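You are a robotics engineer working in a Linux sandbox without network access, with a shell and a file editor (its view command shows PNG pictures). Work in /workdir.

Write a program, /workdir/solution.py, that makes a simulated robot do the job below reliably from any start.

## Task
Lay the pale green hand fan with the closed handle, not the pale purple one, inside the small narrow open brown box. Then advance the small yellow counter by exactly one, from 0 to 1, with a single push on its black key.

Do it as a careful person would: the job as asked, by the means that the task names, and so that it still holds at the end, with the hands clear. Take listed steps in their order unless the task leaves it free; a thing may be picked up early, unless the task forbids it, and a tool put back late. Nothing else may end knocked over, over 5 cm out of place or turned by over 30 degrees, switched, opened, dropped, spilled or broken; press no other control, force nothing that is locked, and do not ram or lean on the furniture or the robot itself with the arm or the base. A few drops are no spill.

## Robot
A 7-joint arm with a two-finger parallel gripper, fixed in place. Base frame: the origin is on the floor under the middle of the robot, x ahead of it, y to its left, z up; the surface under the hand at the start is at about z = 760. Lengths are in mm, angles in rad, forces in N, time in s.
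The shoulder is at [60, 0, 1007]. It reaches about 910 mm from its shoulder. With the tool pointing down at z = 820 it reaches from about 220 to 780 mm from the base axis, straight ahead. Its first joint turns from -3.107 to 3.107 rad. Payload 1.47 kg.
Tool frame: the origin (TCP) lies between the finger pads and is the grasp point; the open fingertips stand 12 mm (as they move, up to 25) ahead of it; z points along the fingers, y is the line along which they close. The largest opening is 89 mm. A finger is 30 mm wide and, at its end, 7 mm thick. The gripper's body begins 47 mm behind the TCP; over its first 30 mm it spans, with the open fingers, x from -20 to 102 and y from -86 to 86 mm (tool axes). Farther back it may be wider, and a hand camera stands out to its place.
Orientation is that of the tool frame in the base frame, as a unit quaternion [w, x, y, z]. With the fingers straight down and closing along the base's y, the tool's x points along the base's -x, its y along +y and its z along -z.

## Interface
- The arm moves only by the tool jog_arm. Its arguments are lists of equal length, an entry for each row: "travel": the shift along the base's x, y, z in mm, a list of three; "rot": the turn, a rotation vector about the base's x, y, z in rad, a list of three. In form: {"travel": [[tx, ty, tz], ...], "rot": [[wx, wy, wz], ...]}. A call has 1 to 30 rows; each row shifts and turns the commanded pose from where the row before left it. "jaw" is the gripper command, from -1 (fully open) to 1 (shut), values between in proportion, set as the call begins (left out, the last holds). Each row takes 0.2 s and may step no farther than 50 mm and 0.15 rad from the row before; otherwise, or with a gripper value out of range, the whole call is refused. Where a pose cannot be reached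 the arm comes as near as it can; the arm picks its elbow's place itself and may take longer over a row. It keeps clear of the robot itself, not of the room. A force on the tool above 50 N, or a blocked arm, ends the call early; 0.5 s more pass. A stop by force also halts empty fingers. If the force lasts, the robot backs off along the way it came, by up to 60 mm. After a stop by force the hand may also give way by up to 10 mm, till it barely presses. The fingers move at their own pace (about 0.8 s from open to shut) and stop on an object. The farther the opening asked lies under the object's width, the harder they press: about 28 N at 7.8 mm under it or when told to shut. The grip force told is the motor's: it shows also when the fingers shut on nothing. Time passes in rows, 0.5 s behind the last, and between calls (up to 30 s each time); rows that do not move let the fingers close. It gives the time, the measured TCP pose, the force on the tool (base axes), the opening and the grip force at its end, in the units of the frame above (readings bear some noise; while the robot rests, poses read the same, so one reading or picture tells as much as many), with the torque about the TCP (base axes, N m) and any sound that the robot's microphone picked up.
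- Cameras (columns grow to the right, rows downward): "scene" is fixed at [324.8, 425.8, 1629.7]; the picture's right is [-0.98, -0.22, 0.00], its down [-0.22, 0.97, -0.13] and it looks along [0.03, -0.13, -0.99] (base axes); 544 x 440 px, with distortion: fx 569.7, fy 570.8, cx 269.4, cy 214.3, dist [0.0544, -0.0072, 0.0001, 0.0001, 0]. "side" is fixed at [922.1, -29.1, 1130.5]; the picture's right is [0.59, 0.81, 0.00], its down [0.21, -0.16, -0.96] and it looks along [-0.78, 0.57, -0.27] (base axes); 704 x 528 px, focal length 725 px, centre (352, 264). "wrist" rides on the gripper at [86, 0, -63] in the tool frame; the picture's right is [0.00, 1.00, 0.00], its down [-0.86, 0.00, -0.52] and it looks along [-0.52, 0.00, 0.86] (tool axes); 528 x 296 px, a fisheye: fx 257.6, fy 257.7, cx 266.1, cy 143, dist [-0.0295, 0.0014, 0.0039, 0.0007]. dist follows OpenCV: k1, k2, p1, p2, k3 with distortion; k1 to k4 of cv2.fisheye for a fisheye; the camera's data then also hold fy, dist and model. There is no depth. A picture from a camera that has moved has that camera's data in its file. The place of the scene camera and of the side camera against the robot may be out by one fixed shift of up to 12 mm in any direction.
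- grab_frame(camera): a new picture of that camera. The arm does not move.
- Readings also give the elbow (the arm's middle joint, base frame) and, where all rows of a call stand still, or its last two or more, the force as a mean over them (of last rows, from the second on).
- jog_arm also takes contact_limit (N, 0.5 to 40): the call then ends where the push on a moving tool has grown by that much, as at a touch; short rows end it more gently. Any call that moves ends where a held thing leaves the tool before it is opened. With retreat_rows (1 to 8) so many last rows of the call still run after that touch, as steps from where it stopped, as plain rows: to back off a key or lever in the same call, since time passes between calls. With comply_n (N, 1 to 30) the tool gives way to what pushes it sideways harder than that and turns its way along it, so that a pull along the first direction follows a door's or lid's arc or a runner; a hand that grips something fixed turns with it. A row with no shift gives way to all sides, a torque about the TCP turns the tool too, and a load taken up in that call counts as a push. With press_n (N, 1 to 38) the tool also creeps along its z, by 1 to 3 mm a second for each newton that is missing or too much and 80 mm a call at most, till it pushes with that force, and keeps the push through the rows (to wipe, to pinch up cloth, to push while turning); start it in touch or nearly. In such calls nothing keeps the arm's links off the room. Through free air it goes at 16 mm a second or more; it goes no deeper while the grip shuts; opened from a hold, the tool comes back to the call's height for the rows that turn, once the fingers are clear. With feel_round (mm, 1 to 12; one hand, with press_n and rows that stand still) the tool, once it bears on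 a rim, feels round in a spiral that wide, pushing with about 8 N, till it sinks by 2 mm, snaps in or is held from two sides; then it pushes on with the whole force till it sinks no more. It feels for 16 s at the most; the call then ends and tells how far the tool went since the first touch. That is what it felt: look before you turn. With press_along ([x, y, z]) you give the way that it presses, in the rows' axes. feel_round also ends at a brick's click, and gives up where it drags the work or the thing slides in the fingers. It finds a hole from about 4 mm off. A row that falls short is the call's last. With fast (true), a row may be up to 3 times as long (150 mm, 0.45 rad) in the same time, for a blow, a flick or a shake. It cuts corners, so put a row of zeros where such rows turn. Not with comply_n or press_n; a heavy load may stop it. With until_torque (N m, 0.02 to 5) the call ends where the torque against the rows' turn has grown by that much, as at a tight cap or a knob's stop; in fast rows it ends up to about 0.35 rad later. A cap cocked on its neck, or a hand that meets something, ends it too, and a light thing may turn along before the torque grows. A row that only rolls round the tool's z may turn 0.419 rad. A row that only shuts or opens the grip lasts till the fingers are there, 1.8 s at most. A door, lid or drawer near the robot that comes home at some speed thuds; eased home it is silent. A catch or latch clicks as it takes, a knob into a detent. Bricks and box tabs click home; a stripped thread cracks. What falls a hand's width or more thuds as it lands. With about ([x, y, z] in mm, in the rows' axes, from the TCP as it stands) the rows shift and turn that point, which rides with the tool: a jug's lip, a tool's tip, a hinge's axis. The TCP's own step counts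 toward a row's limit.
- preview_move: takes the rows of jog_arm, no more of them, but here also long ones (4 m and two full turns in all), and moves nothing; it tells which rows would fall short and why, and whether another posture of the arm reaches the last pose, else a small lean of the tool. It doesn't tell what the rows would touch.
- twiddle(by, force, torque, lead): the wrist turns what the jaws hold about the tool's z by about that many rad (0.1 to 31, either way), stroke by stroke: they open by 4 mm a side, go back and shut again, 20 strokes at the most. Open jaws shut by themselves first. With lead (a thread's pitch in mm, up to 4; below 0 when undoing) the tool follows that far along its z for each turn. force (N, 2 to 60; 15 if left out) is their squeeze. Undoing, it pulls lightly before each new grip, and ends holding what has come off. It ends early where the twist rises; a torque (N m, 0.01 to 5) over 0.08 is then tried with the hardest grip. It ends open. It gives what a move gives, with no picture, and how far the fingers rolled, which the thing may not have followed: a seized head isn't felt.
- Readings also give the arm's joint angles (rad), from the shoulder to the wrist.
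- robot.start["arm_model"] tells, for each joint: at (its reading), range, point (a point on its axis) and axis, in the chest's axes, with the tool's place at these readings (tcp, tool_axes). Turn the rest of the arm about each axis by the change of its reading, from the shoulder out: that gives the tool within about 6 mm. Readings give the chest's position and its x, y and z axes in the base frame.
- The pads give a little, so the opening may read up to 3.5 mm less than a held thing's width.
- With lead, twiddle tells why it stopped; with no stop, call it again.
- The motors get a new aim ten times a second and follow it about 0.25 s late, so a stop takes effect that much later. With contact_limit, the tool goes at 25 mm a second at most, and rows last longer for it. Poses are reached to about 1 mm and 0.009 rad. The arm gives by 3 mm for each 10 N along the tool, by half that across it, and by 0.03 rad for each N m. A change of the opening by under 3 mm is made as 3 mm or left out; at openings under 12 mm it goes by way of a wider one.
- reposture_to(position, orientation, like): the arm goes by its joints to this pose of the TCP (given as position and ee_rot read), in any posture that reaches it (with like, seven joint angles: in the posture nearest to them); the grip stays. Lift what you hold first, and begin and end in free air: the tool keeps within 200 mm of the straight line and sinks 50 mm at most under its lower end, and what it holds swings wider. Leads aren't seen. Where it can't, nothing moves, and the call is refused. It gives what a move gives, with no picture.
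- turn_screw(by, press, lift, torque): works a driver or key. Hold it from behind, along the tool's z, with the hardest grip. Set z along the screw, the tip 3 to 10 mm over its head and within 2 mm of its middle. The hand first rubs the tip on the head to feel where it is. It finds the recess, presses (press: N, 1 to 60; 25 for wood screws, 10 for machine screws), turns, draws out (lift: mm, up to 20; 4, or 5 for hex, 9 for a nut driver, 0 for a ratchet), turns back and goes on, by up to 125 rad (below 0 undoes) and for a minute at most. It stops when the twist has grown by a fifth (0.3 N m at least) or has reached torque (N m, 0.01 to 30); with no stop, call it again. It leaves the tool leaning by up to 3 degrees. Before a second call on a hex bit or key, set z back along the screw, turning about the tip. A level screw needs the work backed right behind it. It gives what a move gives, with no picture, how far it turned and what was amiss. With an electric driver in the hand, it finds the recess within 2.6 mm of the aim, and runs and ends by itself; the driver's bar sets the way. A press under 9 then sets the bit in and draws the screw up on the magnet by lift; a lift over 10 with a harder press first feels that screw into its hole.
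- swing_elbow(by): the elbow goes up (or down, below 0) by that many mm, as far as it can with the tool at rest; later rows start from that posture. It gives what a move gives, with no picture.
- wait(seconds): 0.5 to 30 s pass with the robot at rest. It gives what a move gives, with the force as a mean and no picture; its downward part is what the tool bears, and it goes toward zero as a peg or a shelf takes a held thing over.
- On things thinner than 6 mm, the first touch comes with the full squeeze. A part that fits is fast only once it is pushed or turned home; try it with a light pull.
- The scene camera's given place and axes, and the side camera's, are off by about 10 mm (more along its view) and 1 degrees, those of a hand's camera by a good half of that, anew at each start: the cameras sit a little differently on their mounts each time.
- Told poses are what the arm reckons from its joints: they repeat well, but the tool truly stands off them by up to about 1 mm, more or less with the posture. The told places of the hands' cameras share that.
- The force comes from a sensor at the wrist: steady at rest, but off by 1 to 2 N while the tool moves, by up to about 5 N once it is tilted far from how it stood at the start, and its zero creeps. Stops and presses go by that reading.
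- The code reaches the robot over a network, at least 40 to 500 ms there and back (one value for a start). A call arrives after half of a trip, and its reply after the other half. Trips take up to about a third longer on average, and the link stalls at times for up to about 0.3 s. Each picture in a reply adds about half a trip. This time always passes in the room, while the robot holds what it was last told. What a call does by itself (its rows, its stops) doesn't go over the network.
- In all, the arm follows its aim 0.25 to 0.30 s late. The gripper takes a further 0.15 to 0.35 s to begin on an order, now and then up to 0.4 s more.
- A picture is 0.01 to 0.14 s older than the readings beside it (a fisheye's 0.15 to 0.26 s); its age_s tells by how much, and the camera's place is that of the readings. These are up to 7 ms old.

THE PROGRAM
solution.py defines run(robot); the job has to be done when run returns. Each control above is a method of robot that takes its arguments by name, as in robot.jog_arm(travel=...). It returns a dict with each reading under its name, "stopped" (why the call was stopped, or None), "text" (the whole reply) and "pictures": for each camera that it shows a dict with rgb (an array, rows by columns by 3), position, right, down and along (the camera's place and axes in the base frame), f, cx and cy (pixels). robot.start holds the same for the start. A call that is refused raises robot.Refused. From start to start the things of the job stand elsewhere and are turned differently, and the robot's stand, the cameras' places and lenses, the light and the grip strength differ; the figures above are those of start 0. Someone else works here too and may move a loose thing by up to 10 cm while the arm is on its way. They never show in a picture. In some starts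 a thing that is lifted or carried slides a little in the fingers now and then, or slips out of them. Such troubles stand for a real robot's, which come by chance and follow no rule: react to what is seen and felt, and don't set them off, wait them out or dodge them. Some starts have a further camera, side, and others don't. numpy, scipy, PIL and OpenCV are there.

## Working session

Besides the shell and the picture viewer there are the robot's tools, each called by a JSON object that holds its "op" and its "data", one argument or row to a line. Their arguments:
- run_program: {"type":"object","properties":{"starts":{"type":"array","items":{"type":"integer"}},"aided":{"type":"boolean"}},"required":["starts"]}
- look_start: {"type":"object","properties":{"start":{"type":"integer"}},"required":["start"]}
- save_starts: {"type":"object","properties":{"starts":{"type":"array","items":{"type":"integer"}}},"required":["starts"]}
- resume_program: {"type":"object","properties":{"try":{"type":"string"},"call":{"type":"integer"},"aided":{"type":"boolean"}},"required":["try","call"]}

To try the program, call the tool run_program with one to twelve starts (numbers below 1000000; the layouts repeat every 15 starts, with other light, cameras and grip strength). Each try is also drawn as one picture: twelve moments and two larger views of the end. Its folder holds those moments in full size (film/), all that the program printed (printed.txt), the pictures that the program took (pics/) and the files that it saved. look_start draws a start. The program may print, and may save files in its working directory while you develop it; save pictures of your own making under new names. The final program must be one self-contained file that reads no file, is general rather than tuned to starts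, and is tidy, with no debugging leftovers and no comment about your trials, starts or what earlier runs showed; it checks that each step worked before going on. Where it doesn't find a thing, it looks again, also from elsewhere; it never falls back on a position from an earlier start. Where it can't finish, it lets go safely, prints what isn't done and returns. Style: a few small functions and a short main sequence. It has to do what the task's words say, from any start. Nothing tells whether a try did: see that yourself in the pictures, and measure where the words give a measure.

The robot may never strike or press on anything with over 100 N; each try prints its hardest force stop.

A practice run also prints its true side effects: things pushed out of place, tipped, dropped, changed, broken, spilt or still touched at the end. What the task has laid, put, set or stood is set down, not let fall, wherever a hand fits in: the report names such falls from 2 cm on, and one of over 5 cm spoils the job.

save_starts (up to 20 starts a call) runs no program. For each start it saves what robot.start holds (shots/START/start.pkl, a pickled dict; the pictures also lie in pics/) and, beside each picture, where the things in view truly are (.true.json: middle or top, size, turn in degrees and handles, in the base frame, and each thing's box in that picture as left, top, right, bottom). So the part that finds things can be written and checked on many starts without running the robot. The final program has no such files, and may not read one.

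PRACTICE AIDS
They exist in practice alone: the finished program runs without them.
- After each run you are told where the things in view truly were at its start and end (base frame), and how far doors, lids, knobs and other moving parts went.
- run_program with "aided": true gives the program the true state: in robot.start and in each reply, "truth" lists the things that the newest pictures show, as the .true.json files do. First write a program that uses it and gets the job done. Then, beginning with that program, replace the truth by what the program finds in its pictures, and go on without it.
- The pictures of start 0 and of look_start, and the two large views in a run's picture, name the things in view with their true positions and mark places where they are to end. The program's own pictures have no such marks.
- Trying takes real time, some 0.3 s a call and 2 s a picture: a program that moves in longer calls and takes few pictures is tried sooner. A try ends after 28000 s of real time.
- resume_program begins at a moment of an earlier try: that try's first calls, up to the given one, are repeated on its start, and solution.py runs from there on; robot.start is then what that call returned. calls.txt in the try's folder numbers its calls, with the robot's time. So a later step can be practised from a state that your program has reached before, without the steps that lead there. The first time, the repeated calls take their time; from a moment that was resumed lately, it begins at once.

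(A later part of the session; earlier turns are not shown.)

View /workdir/dev/m_scene0.png

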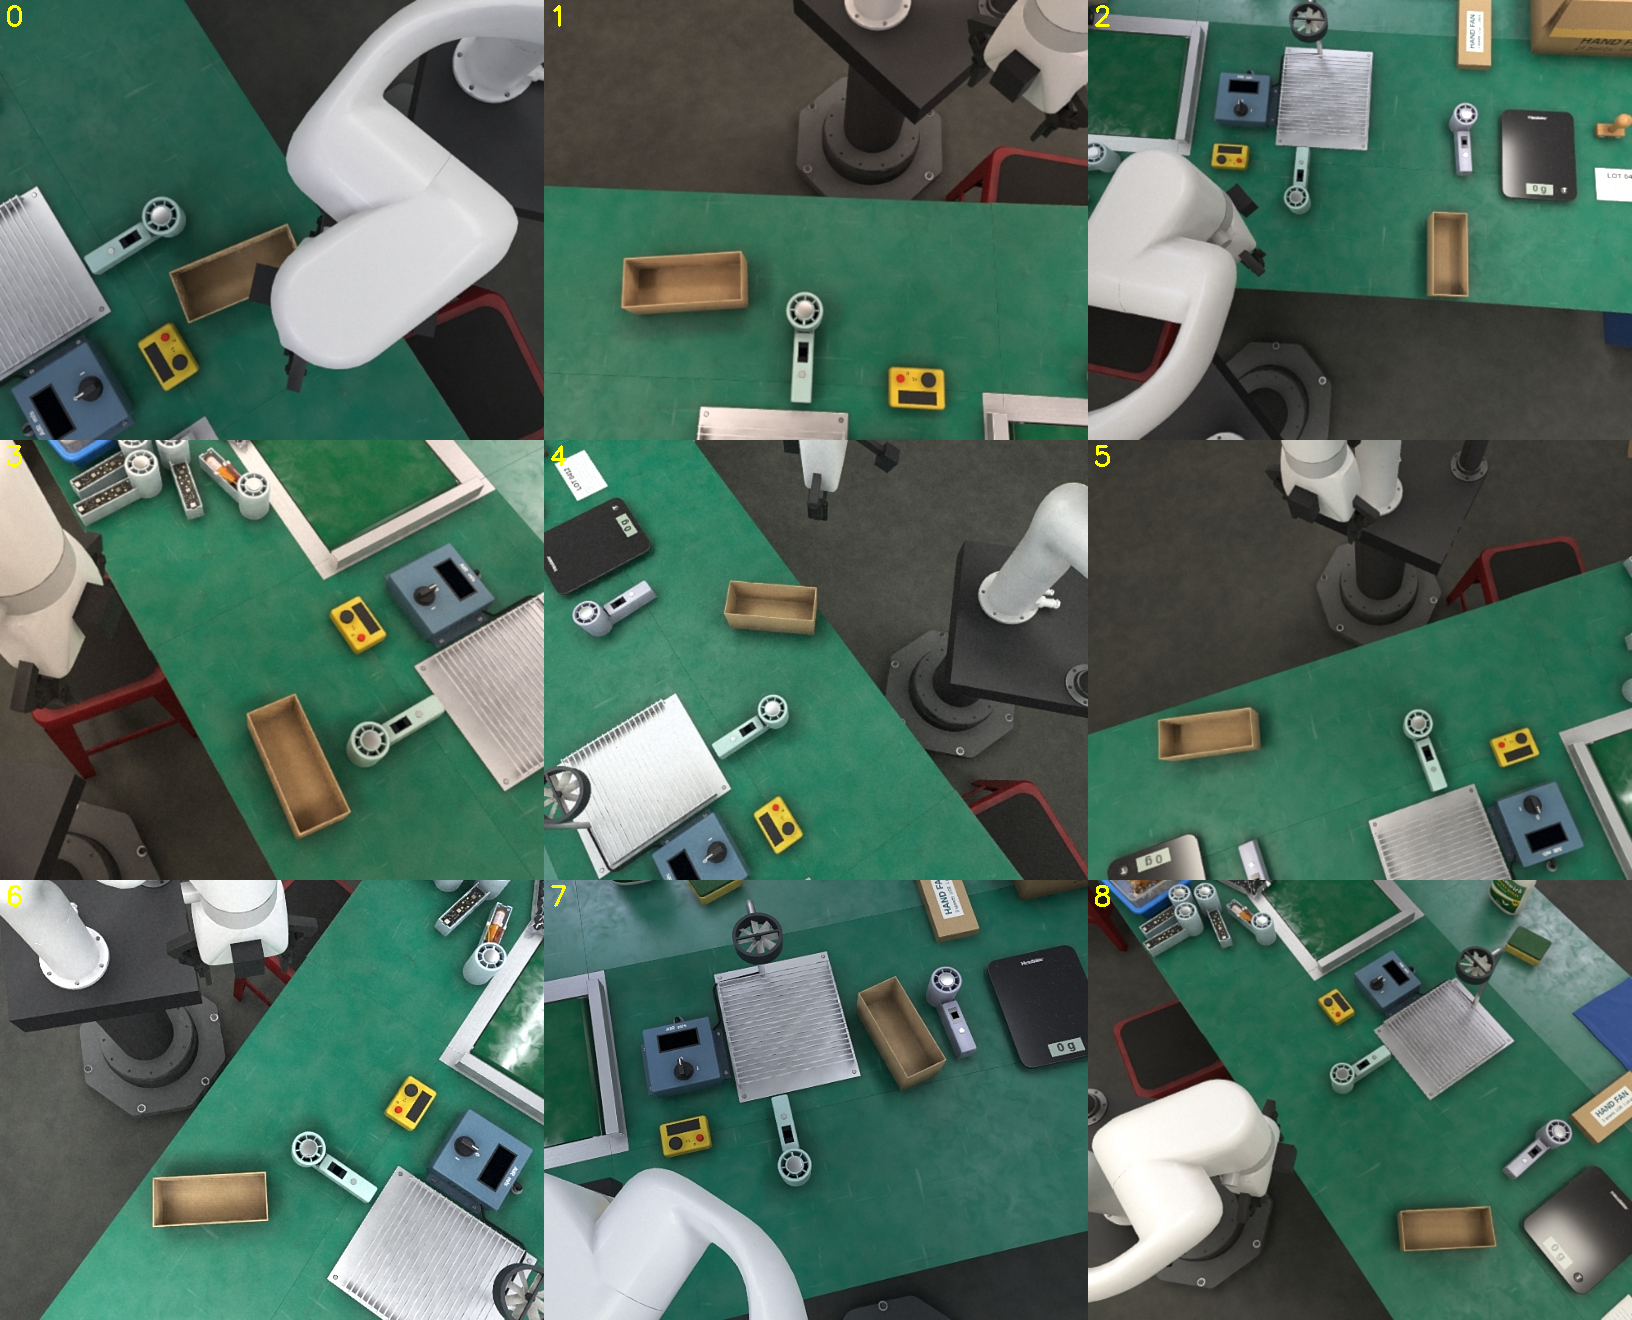

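View /workdir/dev/m_scene1.png

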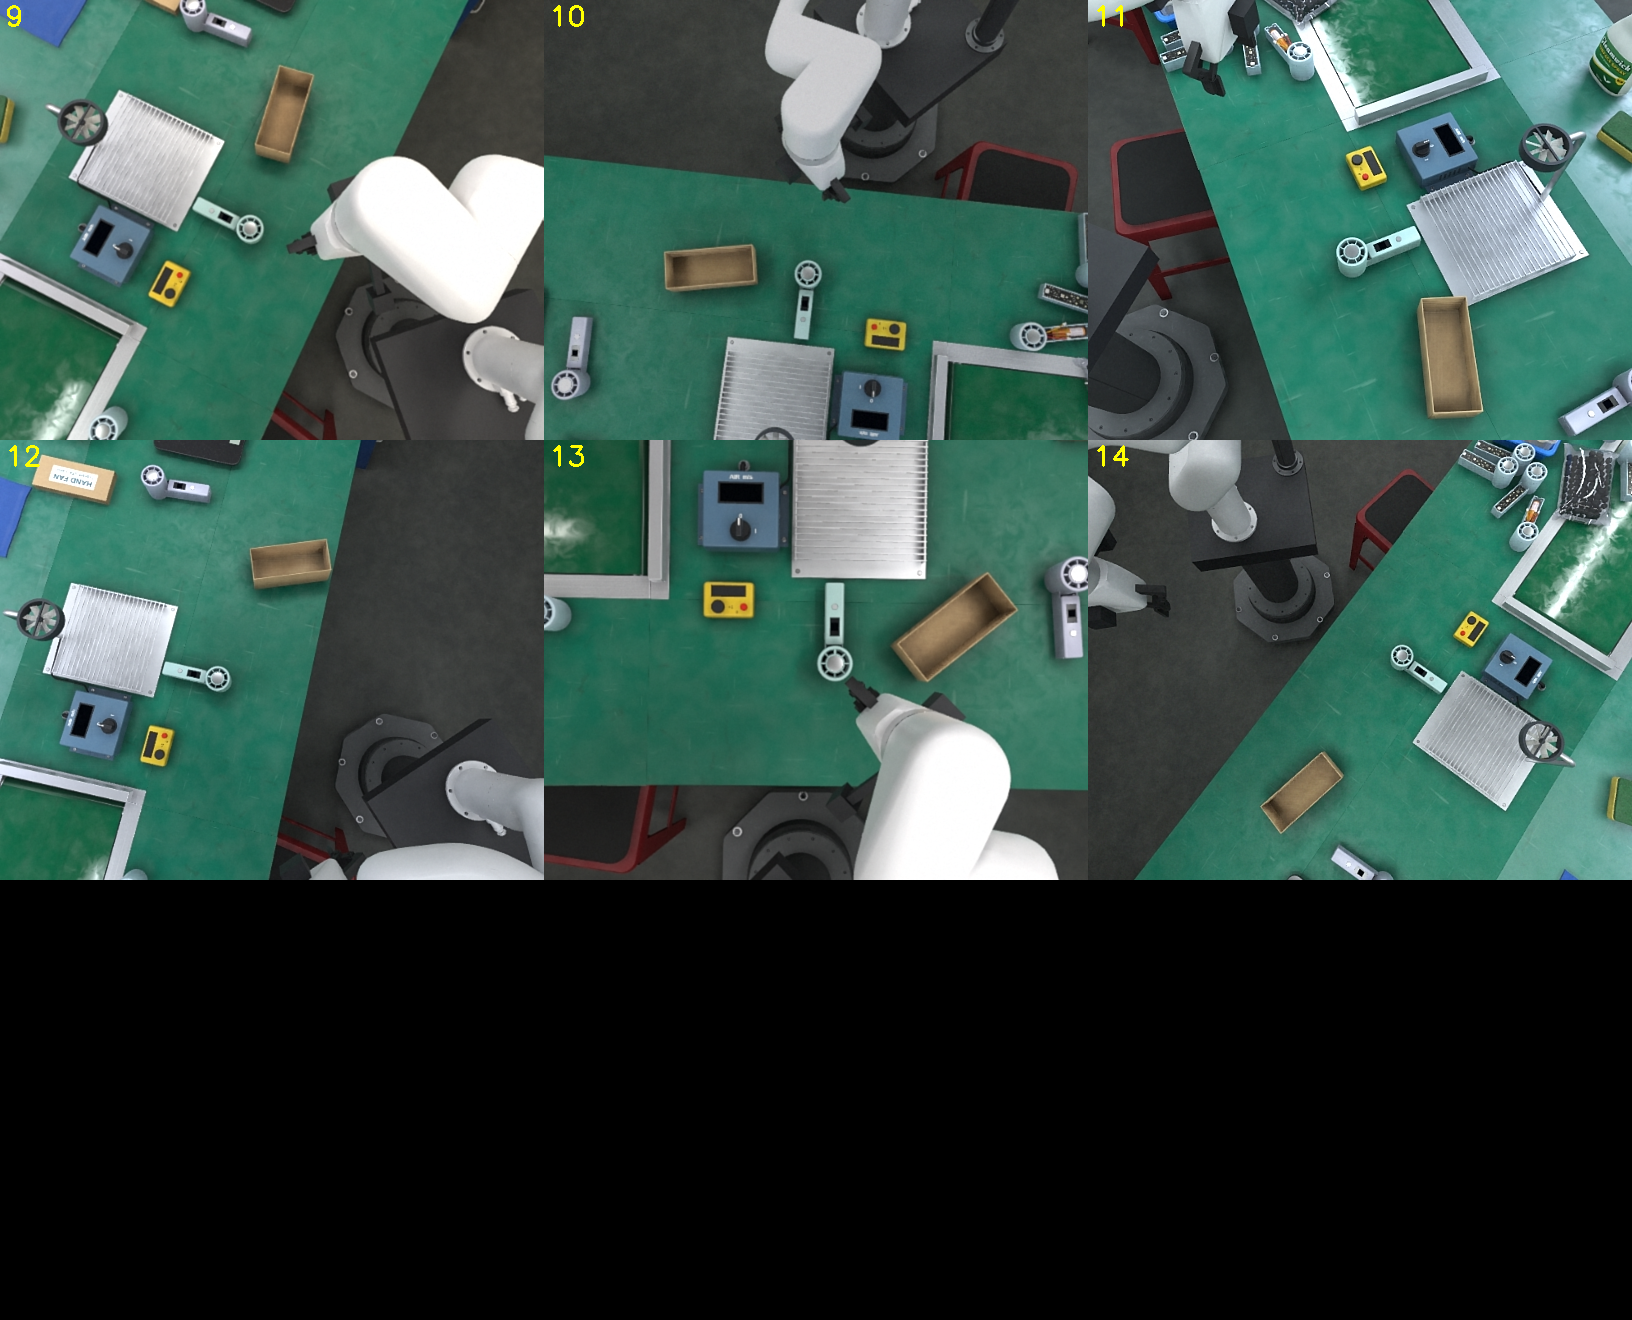

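View /workdir/dev/m_wrist.png

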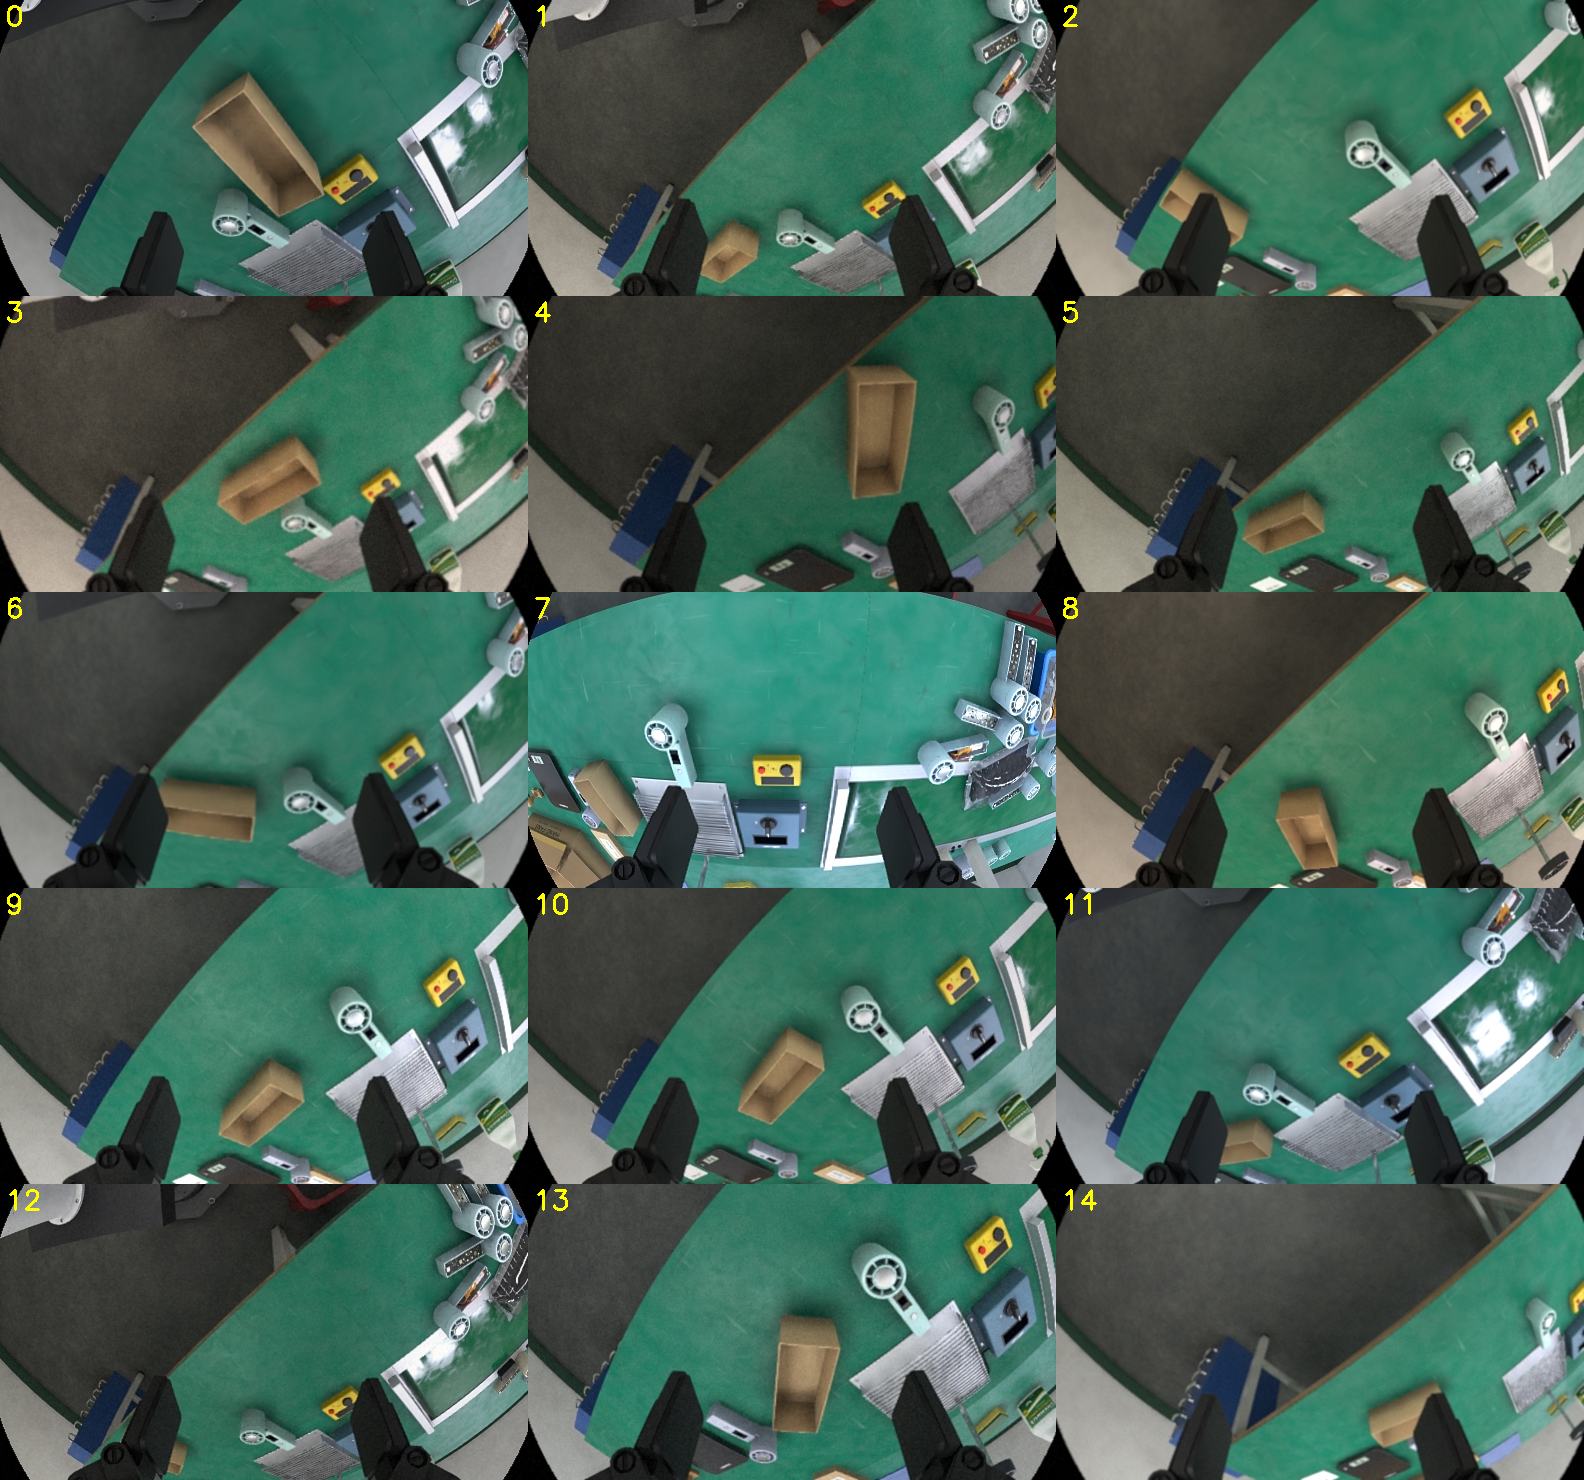

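```bash
cd /workdir; python3 - <<'E'
import pickle, numpy as np, cv2, json
ims=[]
for i in range(15):
    s=pickle.load(open(f'/workdir/shots/{i}/start.pkl','rb'))
    t=json.load(open(f'shots/{i}/pics/000_side.true.json'))
    im=s['pictures']['side']['rgb'][...,::-1]
    b=[th.get('box') for th in t['things'] if th['name']=='finished fan'][0]
    if b is None: continue
    cx,cy=(b[0]+b[2])/2,(b[1]+b[3])/2
    sc=400/max(b[2]-b[0]+60,b[3]-b[1]+60)
    M=np.array([[sc,0,200-sc*cx],[0,sc,150-sc*cy]])
    o=cv2.warpAffine(im,M,(400,300),flags=cv2.INTER_CUBIC)
    cv2.putText(o,str(i),(5,25),0,0.9,(0,255,255),2)
    ims.append(o)
while len(ims)%4: ims.append(ims[0]*0)
cv2.imwrite('dev/m.png',np.vstack([np.hstack(ims[j:j+4]) for j in range(0,len(ims),4)]))
E
```

```text
(no output)
```

View /workdir/dev/m.png

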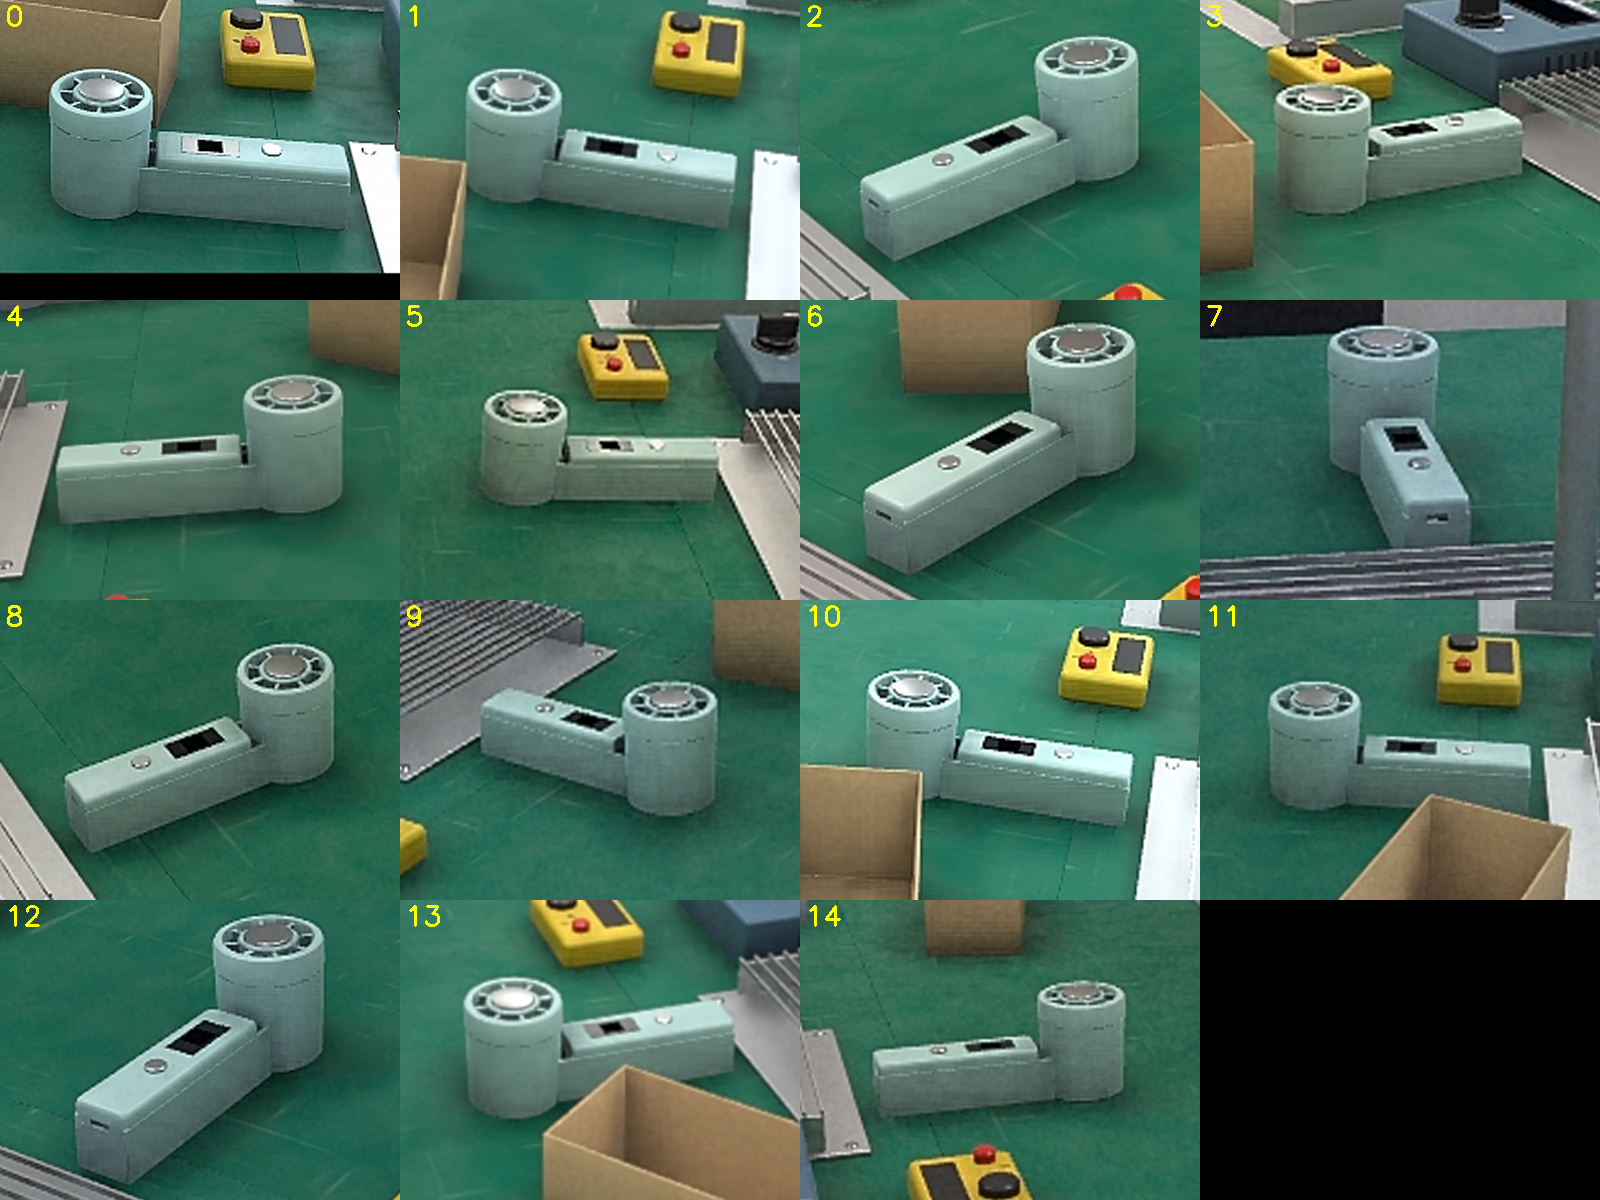

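```bash
cd /workdir; cat > dev/explore1.py <<'E'
import numpy as np, pickle
from scipy.spatial.transform import Rotation as Rot
SH=np.array([60.,0.])
def wrap(a): return (a+np.pi)%(2*np.pi)-np.pi
def down(yaw): return Rot.from_euler('z',yaw)*Rot.from_euler('x',np.pi)
def rot(s): 
    w,x,y,z=s['ee_rot']; return Rot.from_quat([x,y,z,w])
class A:
    def __init__(s,robot): s.r=robot; s.s=robot.start; s.log=[]
    def jog(s,**k):
        s.s=s.r.jog_arm(**k); print({a:b for a,b in s.s.items() if a not in('pictures','text','truth','chest position','chest axes','elbow')}, list(s.s.get('pictures',{}))); return s.s
    def go(s,p,yaw,step=40,**k):
        p0=np.array(s.s['position']);R0=rot(s.s);p=np.array(p,float)
        x=R0.apply([1,0,0]);y0=np.arctan2(x[1],x[0])
        az=lambda p:np.arctan2(p[1],p[0]-60)
        j7=s.s['joint angles'][6]
        f0=-j7+wrap(y0-az(p0)+j7); f1=wrap(yaw-az(p))
        dy=f1-f0+az(p)-az(p0)
        n=int(max(np.linalg.norm(p-p0)/step,abs(dy)/0.14,1))+1
        res=(down(y0)*R0.inv()).as_rotvec()
        tr=[((p-p0)/n).tolist()]*n; ro=[(res/n+[0,0,dy/n]).tolist()]*n
        return s.jog(travel=tr,rot=ro,**k)
    def look(s,c,tag):
        g=s.r.grab_frame(camera=c); s.log.append((tag,c,g,s.s)); return g
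def run(robot):
    a=A(robot)
    T={t['name']:t for t in robot.start['truth'] if 'centre' in t}
    fan=[t for t in robot.start['truth'] if t['name']=='finished fan'][0]
    fy=np.radians(fan['yaw']); fc=np.array(fan['centre']); u=np.array([np.cos(fy),np.sin(fy),0])
    g=fc-4*u
    a.go([g[0],g[1],960],fy)
    print(a.s['text'])
    print(a.look('wrist','fan0').keys())
    a.go([g[0],g[1],900],fy); a.look('wrist','fan1')
    a.go([g[0],g[1],850],fy,jaw=-0.3); a.look('wrist','fan2'); a.look('side','s')
    a.go([g[0],g[1],794],fy,contact_limit=8); a.look('wrist','fan3'); a.look('side','s')
    a.jog(travel=[[0,0,0]],rot=[[0,0,0]],jaw=1); a.look('wrist','held'); a.look('side','s')
    a.go([g[0],g[1],900],fy); a.look('wrist','held'); a.look('side','s')
    print(robot.wait(seconds=1)['text'])
    b=T['fan box']; by=np.radians(b['yaw']+90); bc=np.array(b['centre'])
    if abs(wrap(by-np.arctan2(bc[1],bc[0]-60)))>np.pi/2: by+=np.pi
    v=np.array([np.cos(by),np.sin(by),0]); q=bc-4*v
    a.go([q[0],q[1],940],by); a.look('wrist','box')
    a.go([q[0],q[1],885],by); a.look('wrist','box'); a.look('side','s')
    a.go([q[0],q[1],790],by,contact_limit=4,step=15); a.look('wrist','box'); a.look('side','s')
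    a.jog(travel=[[0,0,0]],rot=[[0,0,0]],jaw=0.15); a.look('wrist','box'); a.look('side','s')
    a.go([q[0],q[1],940],by); a.look('wrist','box')
    k=T['count key']['handles'][0]; cy=np.radians(T['tally counter']['yaw']+90)
    a.go([k[0],k[1],940],cy,jaw=-1); a.look('wrist','cnt')
    a.go([k[0],k[1],860],cy); a.look('wrist','cnt')
    a.go([k[0],k[1],830],cy,jaw=1); a.look('wrist','cnt');a.look('side','s')
    a.jog(travel=[[0,0,-2]]*15+[[0,0,10]]*2,rot=[[0,0,0]]*17,contact_limit=6,retreat_rows=2); print(a.s['text'])
    a.go([k[0],k[1],860],cy,jaw=-1); a.look('wrist','cnt')
    a.go([k[0],k[1],960],cy); a.look('scene','end')
    pickle.dump(a.log,open('log.pkl','wb'))
E
cp dev/explore1.py solution.py
```

```text
(no output)
```

{"op": "run_program", "data": {
  "starts": [0],
  "aided": true
}}

```text
start 0: the program ran to its end; ended at 54 s after 42 calls; force stops 0; side effects: none; picture: runs/002_start0/film.png
truly, at the start (base frame, mm): finished fan middle [530.0, 389.0, 792.0], turned 45.0 degrees; fan box top [370.0, 407.0, 761.0], turned 125.0 degrees; count key middle [425.0, 547.0, 785.0], slid to -0.0 (shut 0.0, open 2.0); fan box middle [370.0, 407.0, 795.0], turned 125.0 degrees; zero key middle [454.0, 518.0, 785.0], slid to -0.0 (shut 0.0, open 2.0); fan impeller middle [495.0, 354.0, 783.0], turned to 0.0 degrees (shut 0.0, open 360.0); tally counter middle [445.0, 545.0, 771.0], turned -45.0 degrees; handle cover middle [551.0, 410.0, 790.0], turned 45.0 degrees; green fan power button middle [558.0, 417.0, 794.0], slid to -0.0 (shut 0.0, open 1.0); air tester switch middle [534.0, 605.0, 811.0], turned to 0.0 degrees (shut 0.0, open 90.0); motor lead middle [185.0, 743.0, 791.0], turned to -0.0 degrees (shut 0.0,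 open 170.0); cooler lead middle [198.0, 742.0, 780.0], turned to -0.1 degrees (shut 0.0, open 37.0); cooler lead middle [188.0, 749.0, 792.0], turned to -0.0 degrees (shut 0.0, open 170.0); battery lead middle [200.0, 745.0, 780.0], turned to -0.1 degrees (shut 0.0, open 37.0); motor lead middle [171.0, 747.0, 792.0], turned to -0.0 degrees (shut 0.0, open 170.0); battery lead middle [191.0, 753.0, 791.0], turned to -0.0 degrees (shut 0.0, open 170.0)
truly, at the end (base frame, mm): finished fan middle [370.0, 408.0, 796.0], turned 35.0 degrees; fan box top [370.0, 408.0, 761.0], turned 125.0 degrees; count key middle [425.0, 547.0, 785.0], slid to -0.0 (shut 0.0, open 2.0); zero key middle [454.0, 519.0, 785.0], slid to -0.0 (shut 0.0, open 2.0); tally counter middle [445.0, 545.0, 771.0], turned -45.0 degrees; air tester switch middle [534.0, 605.0, 811.0], turned to 0.0 degrees (shut 0.0, open 90.0); green fan power button middle [402.0, 431.0, 798.0], slid to -0.0 (shut 0.0, open 1.0); handle cover middle [393.0, 424.0, 793.0], turned 35.0 degrees; fan box middle [370.0, 408.0, 795.0], turned 125.0 degrees; fan impeller middle [328.0, 379.0, 787.0], turned to 1.7 degrees (shut 0.0, open 360.0); bare fan housing middle [185.0, 750.0, 792.0], turned 147.0 degrees; cooler plug middle [165.0, 766.0, 797.0], turned to -0.0 degrees (shut 0.0, open 170.0); battery plug middle [170.0, 773.0, 794.0], turned to -0.0 degrees (shut 0.0, open 170.0); wired board middle [109.0, 718.0, 783.0], turned -57.0 degrees; wired fan middle [94.0, 741.0, 792.0], turned -57.0 degrees
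truly, parts that move: count key slides from 0 (shut) to 2 (open) mm: -0 at the start, -0 to -0 on the way, -0 at the end; zero key slides from 0 (shut) to 2 (open) mm: -0 at the start, -0 to -0 on the way, -0 at the end; fan impeller turns from 0 (shut) to 360 (open) degrees: 0 at the start, 0 to 1.7 on the way, 1.7 at the end; green fan power button slides from 0 (shut) to 1 (open) mm: -0 at the start, -0 to -0 on the way, -0 at the end; air tester switch turns from 0 (shut) to 90 (open) degrees: 0 at the start, 0 to 0 on the way, 0 at the end; motor lead turns from 0 (shut) to 170 (open) degrees: -0 at the start, -0 to -0 on the way, -0 at the end; cooler lead turns from 0 (shut) to 37 (open) degrees: -0.1 at the start, -0.1 to -0.1 on the way, -0.1 at the end; cooler lead turns from 0 (shut) to 170 (open) degrees: -0 at the start, -0 to -0 on the way, -0 at the end
_rot': [-0.001, 0.925, 0.381, 0.0], 'contact_force': [0.1, 0.2, 0.7], 'torque': [-0.01, -0.02, 0.01], 'opening': 88.7, 'grip_force': 0.2, 'joint angles': [1.066, 0.719, -0.145, 1.1, 0.099, 1.332, 0.152], "joints allow a turn about the tool's z of": [3.142, -3.491]} []
{'stopped': None, 't': 41.2, 'position': [424.5, 546.8, 859.9], 'ee_rot': [0.004, 0.923, 0.384, -0.002], 'contact_force': [0.2, -0.1, 0.0], 'torque': [0.03, 0.02, 0.0], 'opening': 88.7, 'grip_force': 0.0, 'joint angles': [1.1, 0.768, -0.176, 1.25, 0.129, 1.143, 0.127], "joints allow a turn about the tool's z of": [3.142, -3.491]} []
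{'stopped': None, 't': 43.7, 'position': [425.2, 547.4, 830.3], 'ee_rot': [-0.003, 0.925, 0.381, 0.002], 'contact_force': [-0.1, -0.3, 0.4], 'torque': [0.06, -0.01, 0.0], 'opening': 0.0, 'grip_force': 20.0, 'joint angles': [1.094, 0.792, -0.166, 1.297, 0.138, 1.058, 0.127], "joints allow a turn about the tool's z of": [3.142, -3.491]} []
{'stopped': None, 't': 49.1, 'position': [424.9, 547.4, 831.3], 'ee_rot': [-0.003, 0.925, 0.381, 0.002], 'contact_force': [0.3, -0.1, -0.2], 'torque': [0.03, 0.04, 0.0], 'opening': 0.0, 'grip_force': 19.8, 'joint angles': [1.091, 0.789, -0.161, 1.299, 0.133, 1.058, 0.131], "joints allow a turn about the tool's z of": [3.142, -3.491], 'a touch in row 13; it went on from row 16': '', 'heard': 'click'} []
t: 49.1
position: [424.9, 547.4, 831.3]
ee_rot: [-0.003, 0.925, 0.381, 0.002]
contact_force: [0.3, -0.1, -0.2]
torque: [0.03, 0.04, 0.0]
opening: 0.0
grip_force: 19.8
joint angles: [1.091, 0.789, -0.161, 1.299, 0.133, 1.058, 0.131]
elbow: [180.0, 213.1, 1176.9]
joints allow a turn about the tool's z of: [3.142, -3.491]
a touch in row 13; it went on from row 16
chest position: [0.0, -0.1, 1007.0]
chest axes: [[1.0, 0.0, 0.0], [0.0, 1.0, 0.0], [0.0, 0.0, 1.0]]
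heard: click
{'stopped': None, 't': 51.0, 'position': [425.4, 547.1, 859.6], 'ee_rot': [0.0, 0.923, 0.384, 0.002], 'contact_force': [0.3, 0.3, 0.4], 'torque': [-0.03, 0.05, 0.0], 'opening': 88.7, 'grip_force': 0.0, 'joint angles': [1.089, 0.761, -0.161, 1.264, 0.12, 1.124, 0.131], "joints allow a turn about the tool's z of": [3.142, -3.491]} []
{'stopped': None, 't': 53.1, 'position': [424.8, 546.5, 957.7], 'ee_rot': [0.003, 0.923, 0.384, -0.002], 'contact_force': [0.1, -0.1, -0.1], 'torque': [0.01, 0.02, 0.01], 'opening': 88.7, 'grip_force': 0.0, 'joint angles': [1.072, 0.717, -0.154, 1.049, 0.099, 1.386, 0.147], "joints allow a turn about the tool's z of": [3.142, -3.491]} []
```

```bash
cd /workdir; ls runs/002_start0 runs/002_start0/pics; cat runs/002_start0/printed.txt | cut -c1-330 | head -60; head -c 1500 runs/002_start0/calls.txt
```

```text
runs/002_start0:
calls.txt
film
film.png
log.pkl
pics
printed.txt
solution.py

runs/002_start0/pics:
000_scene.json
000_scene.png
000_side.json
000_side.png
000_wrist.json
000_wrist.png
002_wrist.json
002_wrist.png
005_wrist.json
005_wrist.png
007_wrist.json
007_wrist.png
008_side.json
008_side.png
011_wrist.json
011_wrist.png
012_side.json
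012_side.png
014_wrist.json
014_wrist.png
015_side.json
015_side.png
018_wrist.json
018_wrist.png
019_side.json
019_side.png
022_wrist.json
022_wrist.png
025_wrist.json
025_wrist.png
026_side.json
026_side.png
029_wrist.json
029_wrist.png
030_side.json
030_side.png
032_wrist.json
032_wrist.png
033_side.json
033_side.png
036_wrist.json
036_wrist.png
038_wrist.json
038_wrist.png
040_wrist.json
040_wrist.png
043_wrist.json
043_wrist.png
044_side.json
044_side.png
048_wrist.json
048_wrist.png
050_scene.json
050_scene.png
{'stopped': None, 't': 4.3, 'position': [528.2, 386.9, 960.5], 'ee_rot': [0.001, 0.924, 0.383, 0.001], 'contact_force': [0.5, -0.1, 0.2], 'torque': [0.03, 0.05, 0.0], 'opening': 88.7, 'grip_force': 0.1, 'joint angles': [0.902, 0.492, -0.279, 1.414, 0.134, 1.251, -0.173], "joints allow a turn about the tool's z of": [3.491, -2.96
t: 4.3
position: [528.2, 386.9, 960.5]
ee_rot: [0.001, 0.924, 0.383, 0.001]
contact_force: [0.5, -0.1, 0.2]
torque: [0.03, 0.05, 0.0]
opening: 88.7
grip_force: 0.1
joint angles: [0.902, 0.492, -0.279, 1.414, 0.134, 1.251, -0.173]
elbow: [184.9, 135.0, 1241.1]
joints allow a turn about the tool's z of: [3.491, -2.967]
chest position: [0.0, -0.1, 1007.0]
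chest axes: [[1.0, 0.0, 0.0], [0.0, 1.0, 0.0], [0.0, 0.0, 1.0]]
dict_keys(['stopped', 'text', 'taken', 'truth', 'pictures'])
{'stopped': None, 't': 6.2, 'position': [526.4, 385.7, 900.7], 'ee_rot': [-0.002, 0.924, 0.383, -0.001], 'contact_force': [0.4, -0.1, 0.3], 'torque': [0.02, 0.06, 0.0], 'opening': 88.7, 'grip_force': 0.1, 'joint angles': [0.892, 0.529, -0.258, 1.532, 0.15, 1.101, -0.187], "joints allow a turn about the tool's z of": [3.491, -3.1
{'stopped': None, 't': 8.6, 'position': [527.4, 385.9, 849.5], 'ee_rot': [0.0, 0.924, 0.384, 0.002], 'contact_force': [0.1, -0.4, 0.3], 'torque': [0.08, 0.02, -0.01], 'opening': 58.0, 'grip_force': 0.0, 'joint angles': [0.885, 0.586, -0.243, 1.593, 0.159, 0.979, -0.194], "joints allow a turn about the tool's z of": [3.665, -3.49
{'stopped': None, 't': 12.9, 'position': [527.0, 386.5, 793.9], 'ee_rot': [-0.001, 0.924, 0.383, -0.002], 'contact_force': [0.1, -0.2, 0.2], 'torque': [0.03, 0.01, -0.01], 'opening': 58.0, 'grip_force': 0.1, 'joint angles': [0.894, 0.677, -0.25, 1.618, 0.206, 0.876, -0.222], "joints allow a turn about the tool's z of": [3.665, -
{'stopped': None, 't': 16.2, 'position': [526.9, 386.7, 794.2], 'ee_rot': [0.0, 0.924, 0.383, -0.002], 'contact_force': [-0.1, -0.5, 0.9], 'mean force': [0.31, -0.49, 0.45], 'torque': [-0.06, 0.05, -0.01], 'opening': 28.7, 'grip_force': 28.2, 'joint angles': [0.895, 0.677, -0.25, 1.618, 0.206, 0.876, -0.22], "joints allow a turn
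{'stopped': None, 't': 19.0, 'position': [527.2, 385.8, 900.1], 'ee_rot': [0.001, 0.924, 0.383, -0.002], 'contact_force': [0.5, -0.4, -0.8], 'torque': [0.06, 0.07, 0.0], 'opening': 28.7, 'grip_force': 28.1, 'joint angles': [0.897, 0.532, -0.264, 1.527, 0.148, 1.105, -0.185], "joints allow a turn about the tool's z of": [3.491, -
t: 22.0
position: [527.3, 385.9, 899.9]
ee_rot: [0.001, 0.924, 0.383, -0.002]
contact_force: [0.5, 0.0, -0.8]
mean force: [0.43, -0.23, -0.82]
torque: [0.02, 0.08, 0.0]
opening: 28.7
grip_force: 27.6
joint angles: [0.897, 0.532, -0.264, 1.527, 0.148, 1.103, -0.185]
elbow: [191.1, 142.1, 1233.9]
chest position: [0.0, -0.1, 1007.0]
chest axes: [[1.0, 0.0, 0.0], [0.0, 1.0, 0.0], [0.0, 0.0, 1.0]]
{'stopped': None, 't': 24.0, 'position': [367.1, 404.8, 939.6], 'ee_rot': [-0.001, 0.953, 0.301, 0.001], 'contact_force': [0.5, -0.4, -1.3], 'torque': [0.07, 0.08, -0.01], 'opening': 28.7, 'grip_force': 28.0, 'joint angles': [1.122, 0.154, -0.213, 1.941, 0.038, 1.049, 0.281], "joints allow a turn about the tool's z of": [2.793, 
{'stopped': None, 't': 25.8, 'position': [367.2, 404.7, 885.0], 'ee_rot': [-0.002, 0.954, 0.301, 0.002], 'contact_force': [0.0, 0.0, -1.0], 'torque': [0.01, -0.01, 0.0], 'opening': 28.7, 'grip_force': 27.7, 'joint angles': [1.11, 0.22, -0.199, 2.021, 0.054, 0.901, 0.271], "joints allow a turn about the tool's z of": [3.316, -3.3
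{'stopped': "stopped in row 7: the force on the tool changed by as much as was asked; the commanded pose now lies on the row's line, as far along as the tool got", 't': 31.1, 'position': [367.1, 405.1, 809.1], 'ee_rot': [0.003, 0.954, 0.3, 0.001], 'contact_force': [0.4, -1.2, 0.8], 'torque': [0.12, 0.05, 0.01], 'opening': 28.7, 
{'stopped': None, 't': 33.9, 'position': [367.1, 405.0, 811.9], 'ee_rot': [0.001, 0.954, 0.3, 0.001], 'contact_force': [0.8, -2.2, 4.9], 'mean force': [0.61, -1.57, 3.25], 'torque': [0.11, 0.07, 0.0], 'opening': 35.1, 'grip_force': 0.0, 'joint angles': [1.143, 0.353, -0.229, 2.079, 0.113, 0.721, 0.236], "joints allow a turn abou
{'stopped': None, 't': 36.6, 'position': [365.0, 403.8, 936.9], 'ee_rot': [0.001, 0.954, 0.301, -0.002], 'contact_force': [0.6, 0.1, 0.0], 'torque': [0.0, 0.08, 0.0], 'opening': 38.3, 'grip_force': 0.0, 'joint angles': [1.141, 0.154, -0.229, 1.946, 0.042, 1.049, 0.283], "joints allow a turn about the tool's z of": [2.793, -3.316
{'stopped': None, 't': 39.0, 'position': [426.1, 547.3, 940.1], 'ee_rot': [-0.001, 0.925, 0.381, 0.0], 'contact_force': [0.1, 0.2, 0.7], 'torque': [-0.01, -0.02, 0.01], 'opening': 88.7, 'grip_force': 0.2, 'joint angles': [1.066, 0.719, -0.145, 1.1, 0.099, 1.332, 0.152], "joints allow a turn about the tool's z of": [3.142, -3.491
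{'stopped': None, 't': 41.2, 'position': [424.5, 546.8, 859.9], 'ee_rot': [0.004, 0.923, 0.384, -0.002], 'contact_force': [0.2, -0.1, 0.0], 'torque': [0.03, 0.02, 0.0], 'opening': 88.7, 'grip_force': 0.0, 'joint angles': [1.1, 0.768, -0.176, 1.25, 0.129, 1.143, 0.127], "joints allow a turn about the tool's z of": [3.142, -3.491]
{'stopped': None, 't': 43.7, 'position': [425.2, 547.4, 830.3], 'ee_rot': [-0.003, 0.925, 0.381, 0.002], 'contact_force': [-0.1, -0.3, 0.4], 'torque': [0.06, -0.01, 0.0], 'opening': 0.0, 'grip_force': 20.0, 'joint angles': [1.094, 0.792, -0.166, 1.297, 0.138, 1.058, 0.127], "joints allow a turn about the tool's z of": [3.142, -3
{'stopped': None, 't': 49.1, 'position': [424.9, 547.4, 831.3], 'ee_rot': [-0.003, 0.925, 0.381, 0.002], 'contact_force': [0.3, -0.1, -0.2], 'torque': [0.03, 0.04, 0.0], 'opening': 0.0, 'grip_force': 19.8, 'joint angles': [1.091, 0.789, -0.161, 1.299, 0.133, 1.058, 0.131], "joints allow a turn about the tool's z of": [3.142, -3.
t: 49.1
position: [424.9, 547.4, 831.3]
ee_rot: [-0.003, 0.925, 0.381, 0.002]
contact_force: [0.3, -0.1, -0.2]
torque: [0.03, 0.04, 0.0]
opening: 0.0
grip_force: 19.8
joint angles: [1.091, 0.789, -0.161, 1.299, 0.133, 1.058, 0.131]
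elbow: [180.0, 213.1, 1176.9]
joints allow a turn about the tool's z of: [3.142, -3.491]
a touch in row 13; it went on from row 16
chest position: [0.0, -0.1, 1007.0]
chest axes: [[1.0, 0.0, 0.0], [0.0, 1.0, 0.0], [0.0, 0.0, 1.0]]
heard: click
{'stopped': None, 't': 51.0, 'position': [425.4, 547.1, 859.6], 'ee_rot': [0.0, 0.923, 0.384, 0.002], 'contact_force': [0.3, 0.3, 0.4], 'torque': [-0.03, 0.05, 0.0], 'opening': 88.7, 'grip_force': 0.0, 'joint angles': [1.089, 0.761, -0.161, 1.264, 0.12, 1.124, 0.131], "joints allow a turn about the tool's z of": [3.142, -3.491]}
{'stopped': None, 't': 53.1, 'position': [424.8, 546.5, 957.7], 'ee_rot': [0.003, 0.923, 0.384, -0.002], 'contact_force': [0.1, -0.1, -0.1], 'torque': [0.01, 0.02, 0.01], 'opening': 88.7, 'grip_force': 0.0, 'joint angles': [1.072, 0.717, -0.154, 1.049, 0.099, 1.386, 0.147], "joints allow a turn about the tool's z of": [3.142, -3
1 4.3 s jog_arm
2 4.7 s grab_frame
3 6.2 s jog_arm
4 6.5 s grab_frame
5 8.6 s jog_arm
6 9.0 s grab_frame
7 9.6 s grab_frame
8 12.9 s jog_arm
9 13.3 s grab_frame
10 13.8 s grab_frame
11 16.2 s jog_arm
12 16.7 s grab_frame
13 17.2 s grab_frame
14 19.0 s jog_arm
15 19.4 s grab_frame
16 19.9 s grab_frame
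17 22.0 s wait
18 24.0 s jog_arm
19 24.4 s grab_frame
20 25.8 s jog_arm
21 26.1 s grab_frame
22 26.6 s grab_frame
23 31.1 s jog_arm
24 31.5 s grab_frame
25 32.1 s grab_frame
26 33.9 s jog_arm
27 34.3 s grab_frame
28 34.8 s grab_frame
29 36.6 s jog_arm
30 37.0 s grab_frame
31 39.0 s jog_arm
32 39.3 s grab_frame
33 41.2 s jog_arm
34 41.5 s grab_frame
35 43.7 s jog_arm
36 44.0 s grab_frame
37 44.6 s grab_frame
38 49.1 s jog_arm
39 51.0 s jog_arm
40 51.4 s grab_frame
41 53.1 s jog_arm
42 53.4 s grab_frame
```

View /workdir/runs/002_start0/film.png

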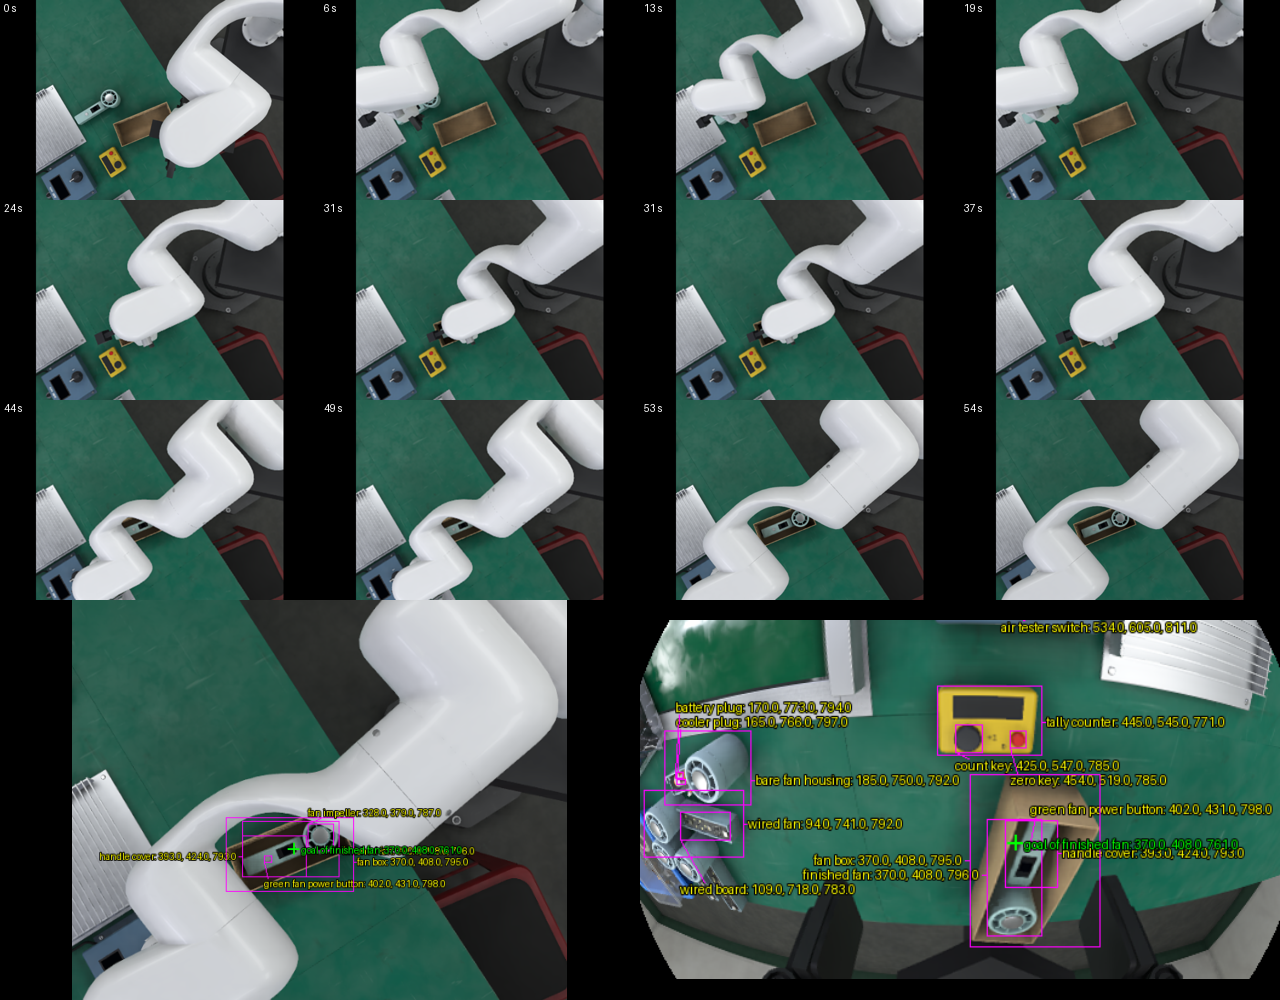

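```bash
cd /workdir; cat > dev/mont.py <<'E'
import sys,cv2,numpy as np,glob,os
def mont(ims,nc,out='/workdir/dev/m.png'):
    h=max(i.shape[0] for i in ims);w=max(i.shape[1] for i in ims)
    ims=[cv2.copyMakeBorder(i,0,h-i.shape[0],0,w-i.shape[1],0) for i in ims]
    while len(ims)%nc: ims.append(ims[0]*0)
    cv2.imwrite(out,np.vstack([np.hstack(ims[j:j+nc]) for j in range(0,len(ims),nc)]))
if __name__=='__main__':
    ims=[]
    for f in sys.argv[2:]:
        i=cv2.imread(f);cv2.putText(i,os.path.basename(f)[:-4],(5,20),0,0.6,(0,255,255),2);ims.append(i)
    mont(ims,int(sys.argv[1]))
E
python3 dev/mont.py 3 $(ls runs/002_start0/pics/*wrist.png | tail -n 15); python3 - <<'E'
import sys; sys.path.insert(0,'dev')
from mont import *
ims=[cv2.resize(cv2.imread(f)[150:528,250:650],None,fx=1.3,fy=1.3,interpolation=cv2.INTER_CUBIC) for f in sorted(glob.glob('runs/002_start0/pics/*side.png'))[2:]]
mont(ims[:1]+ims[2:],3,'dev/m2.png')
E
```

```text
(no output)
```

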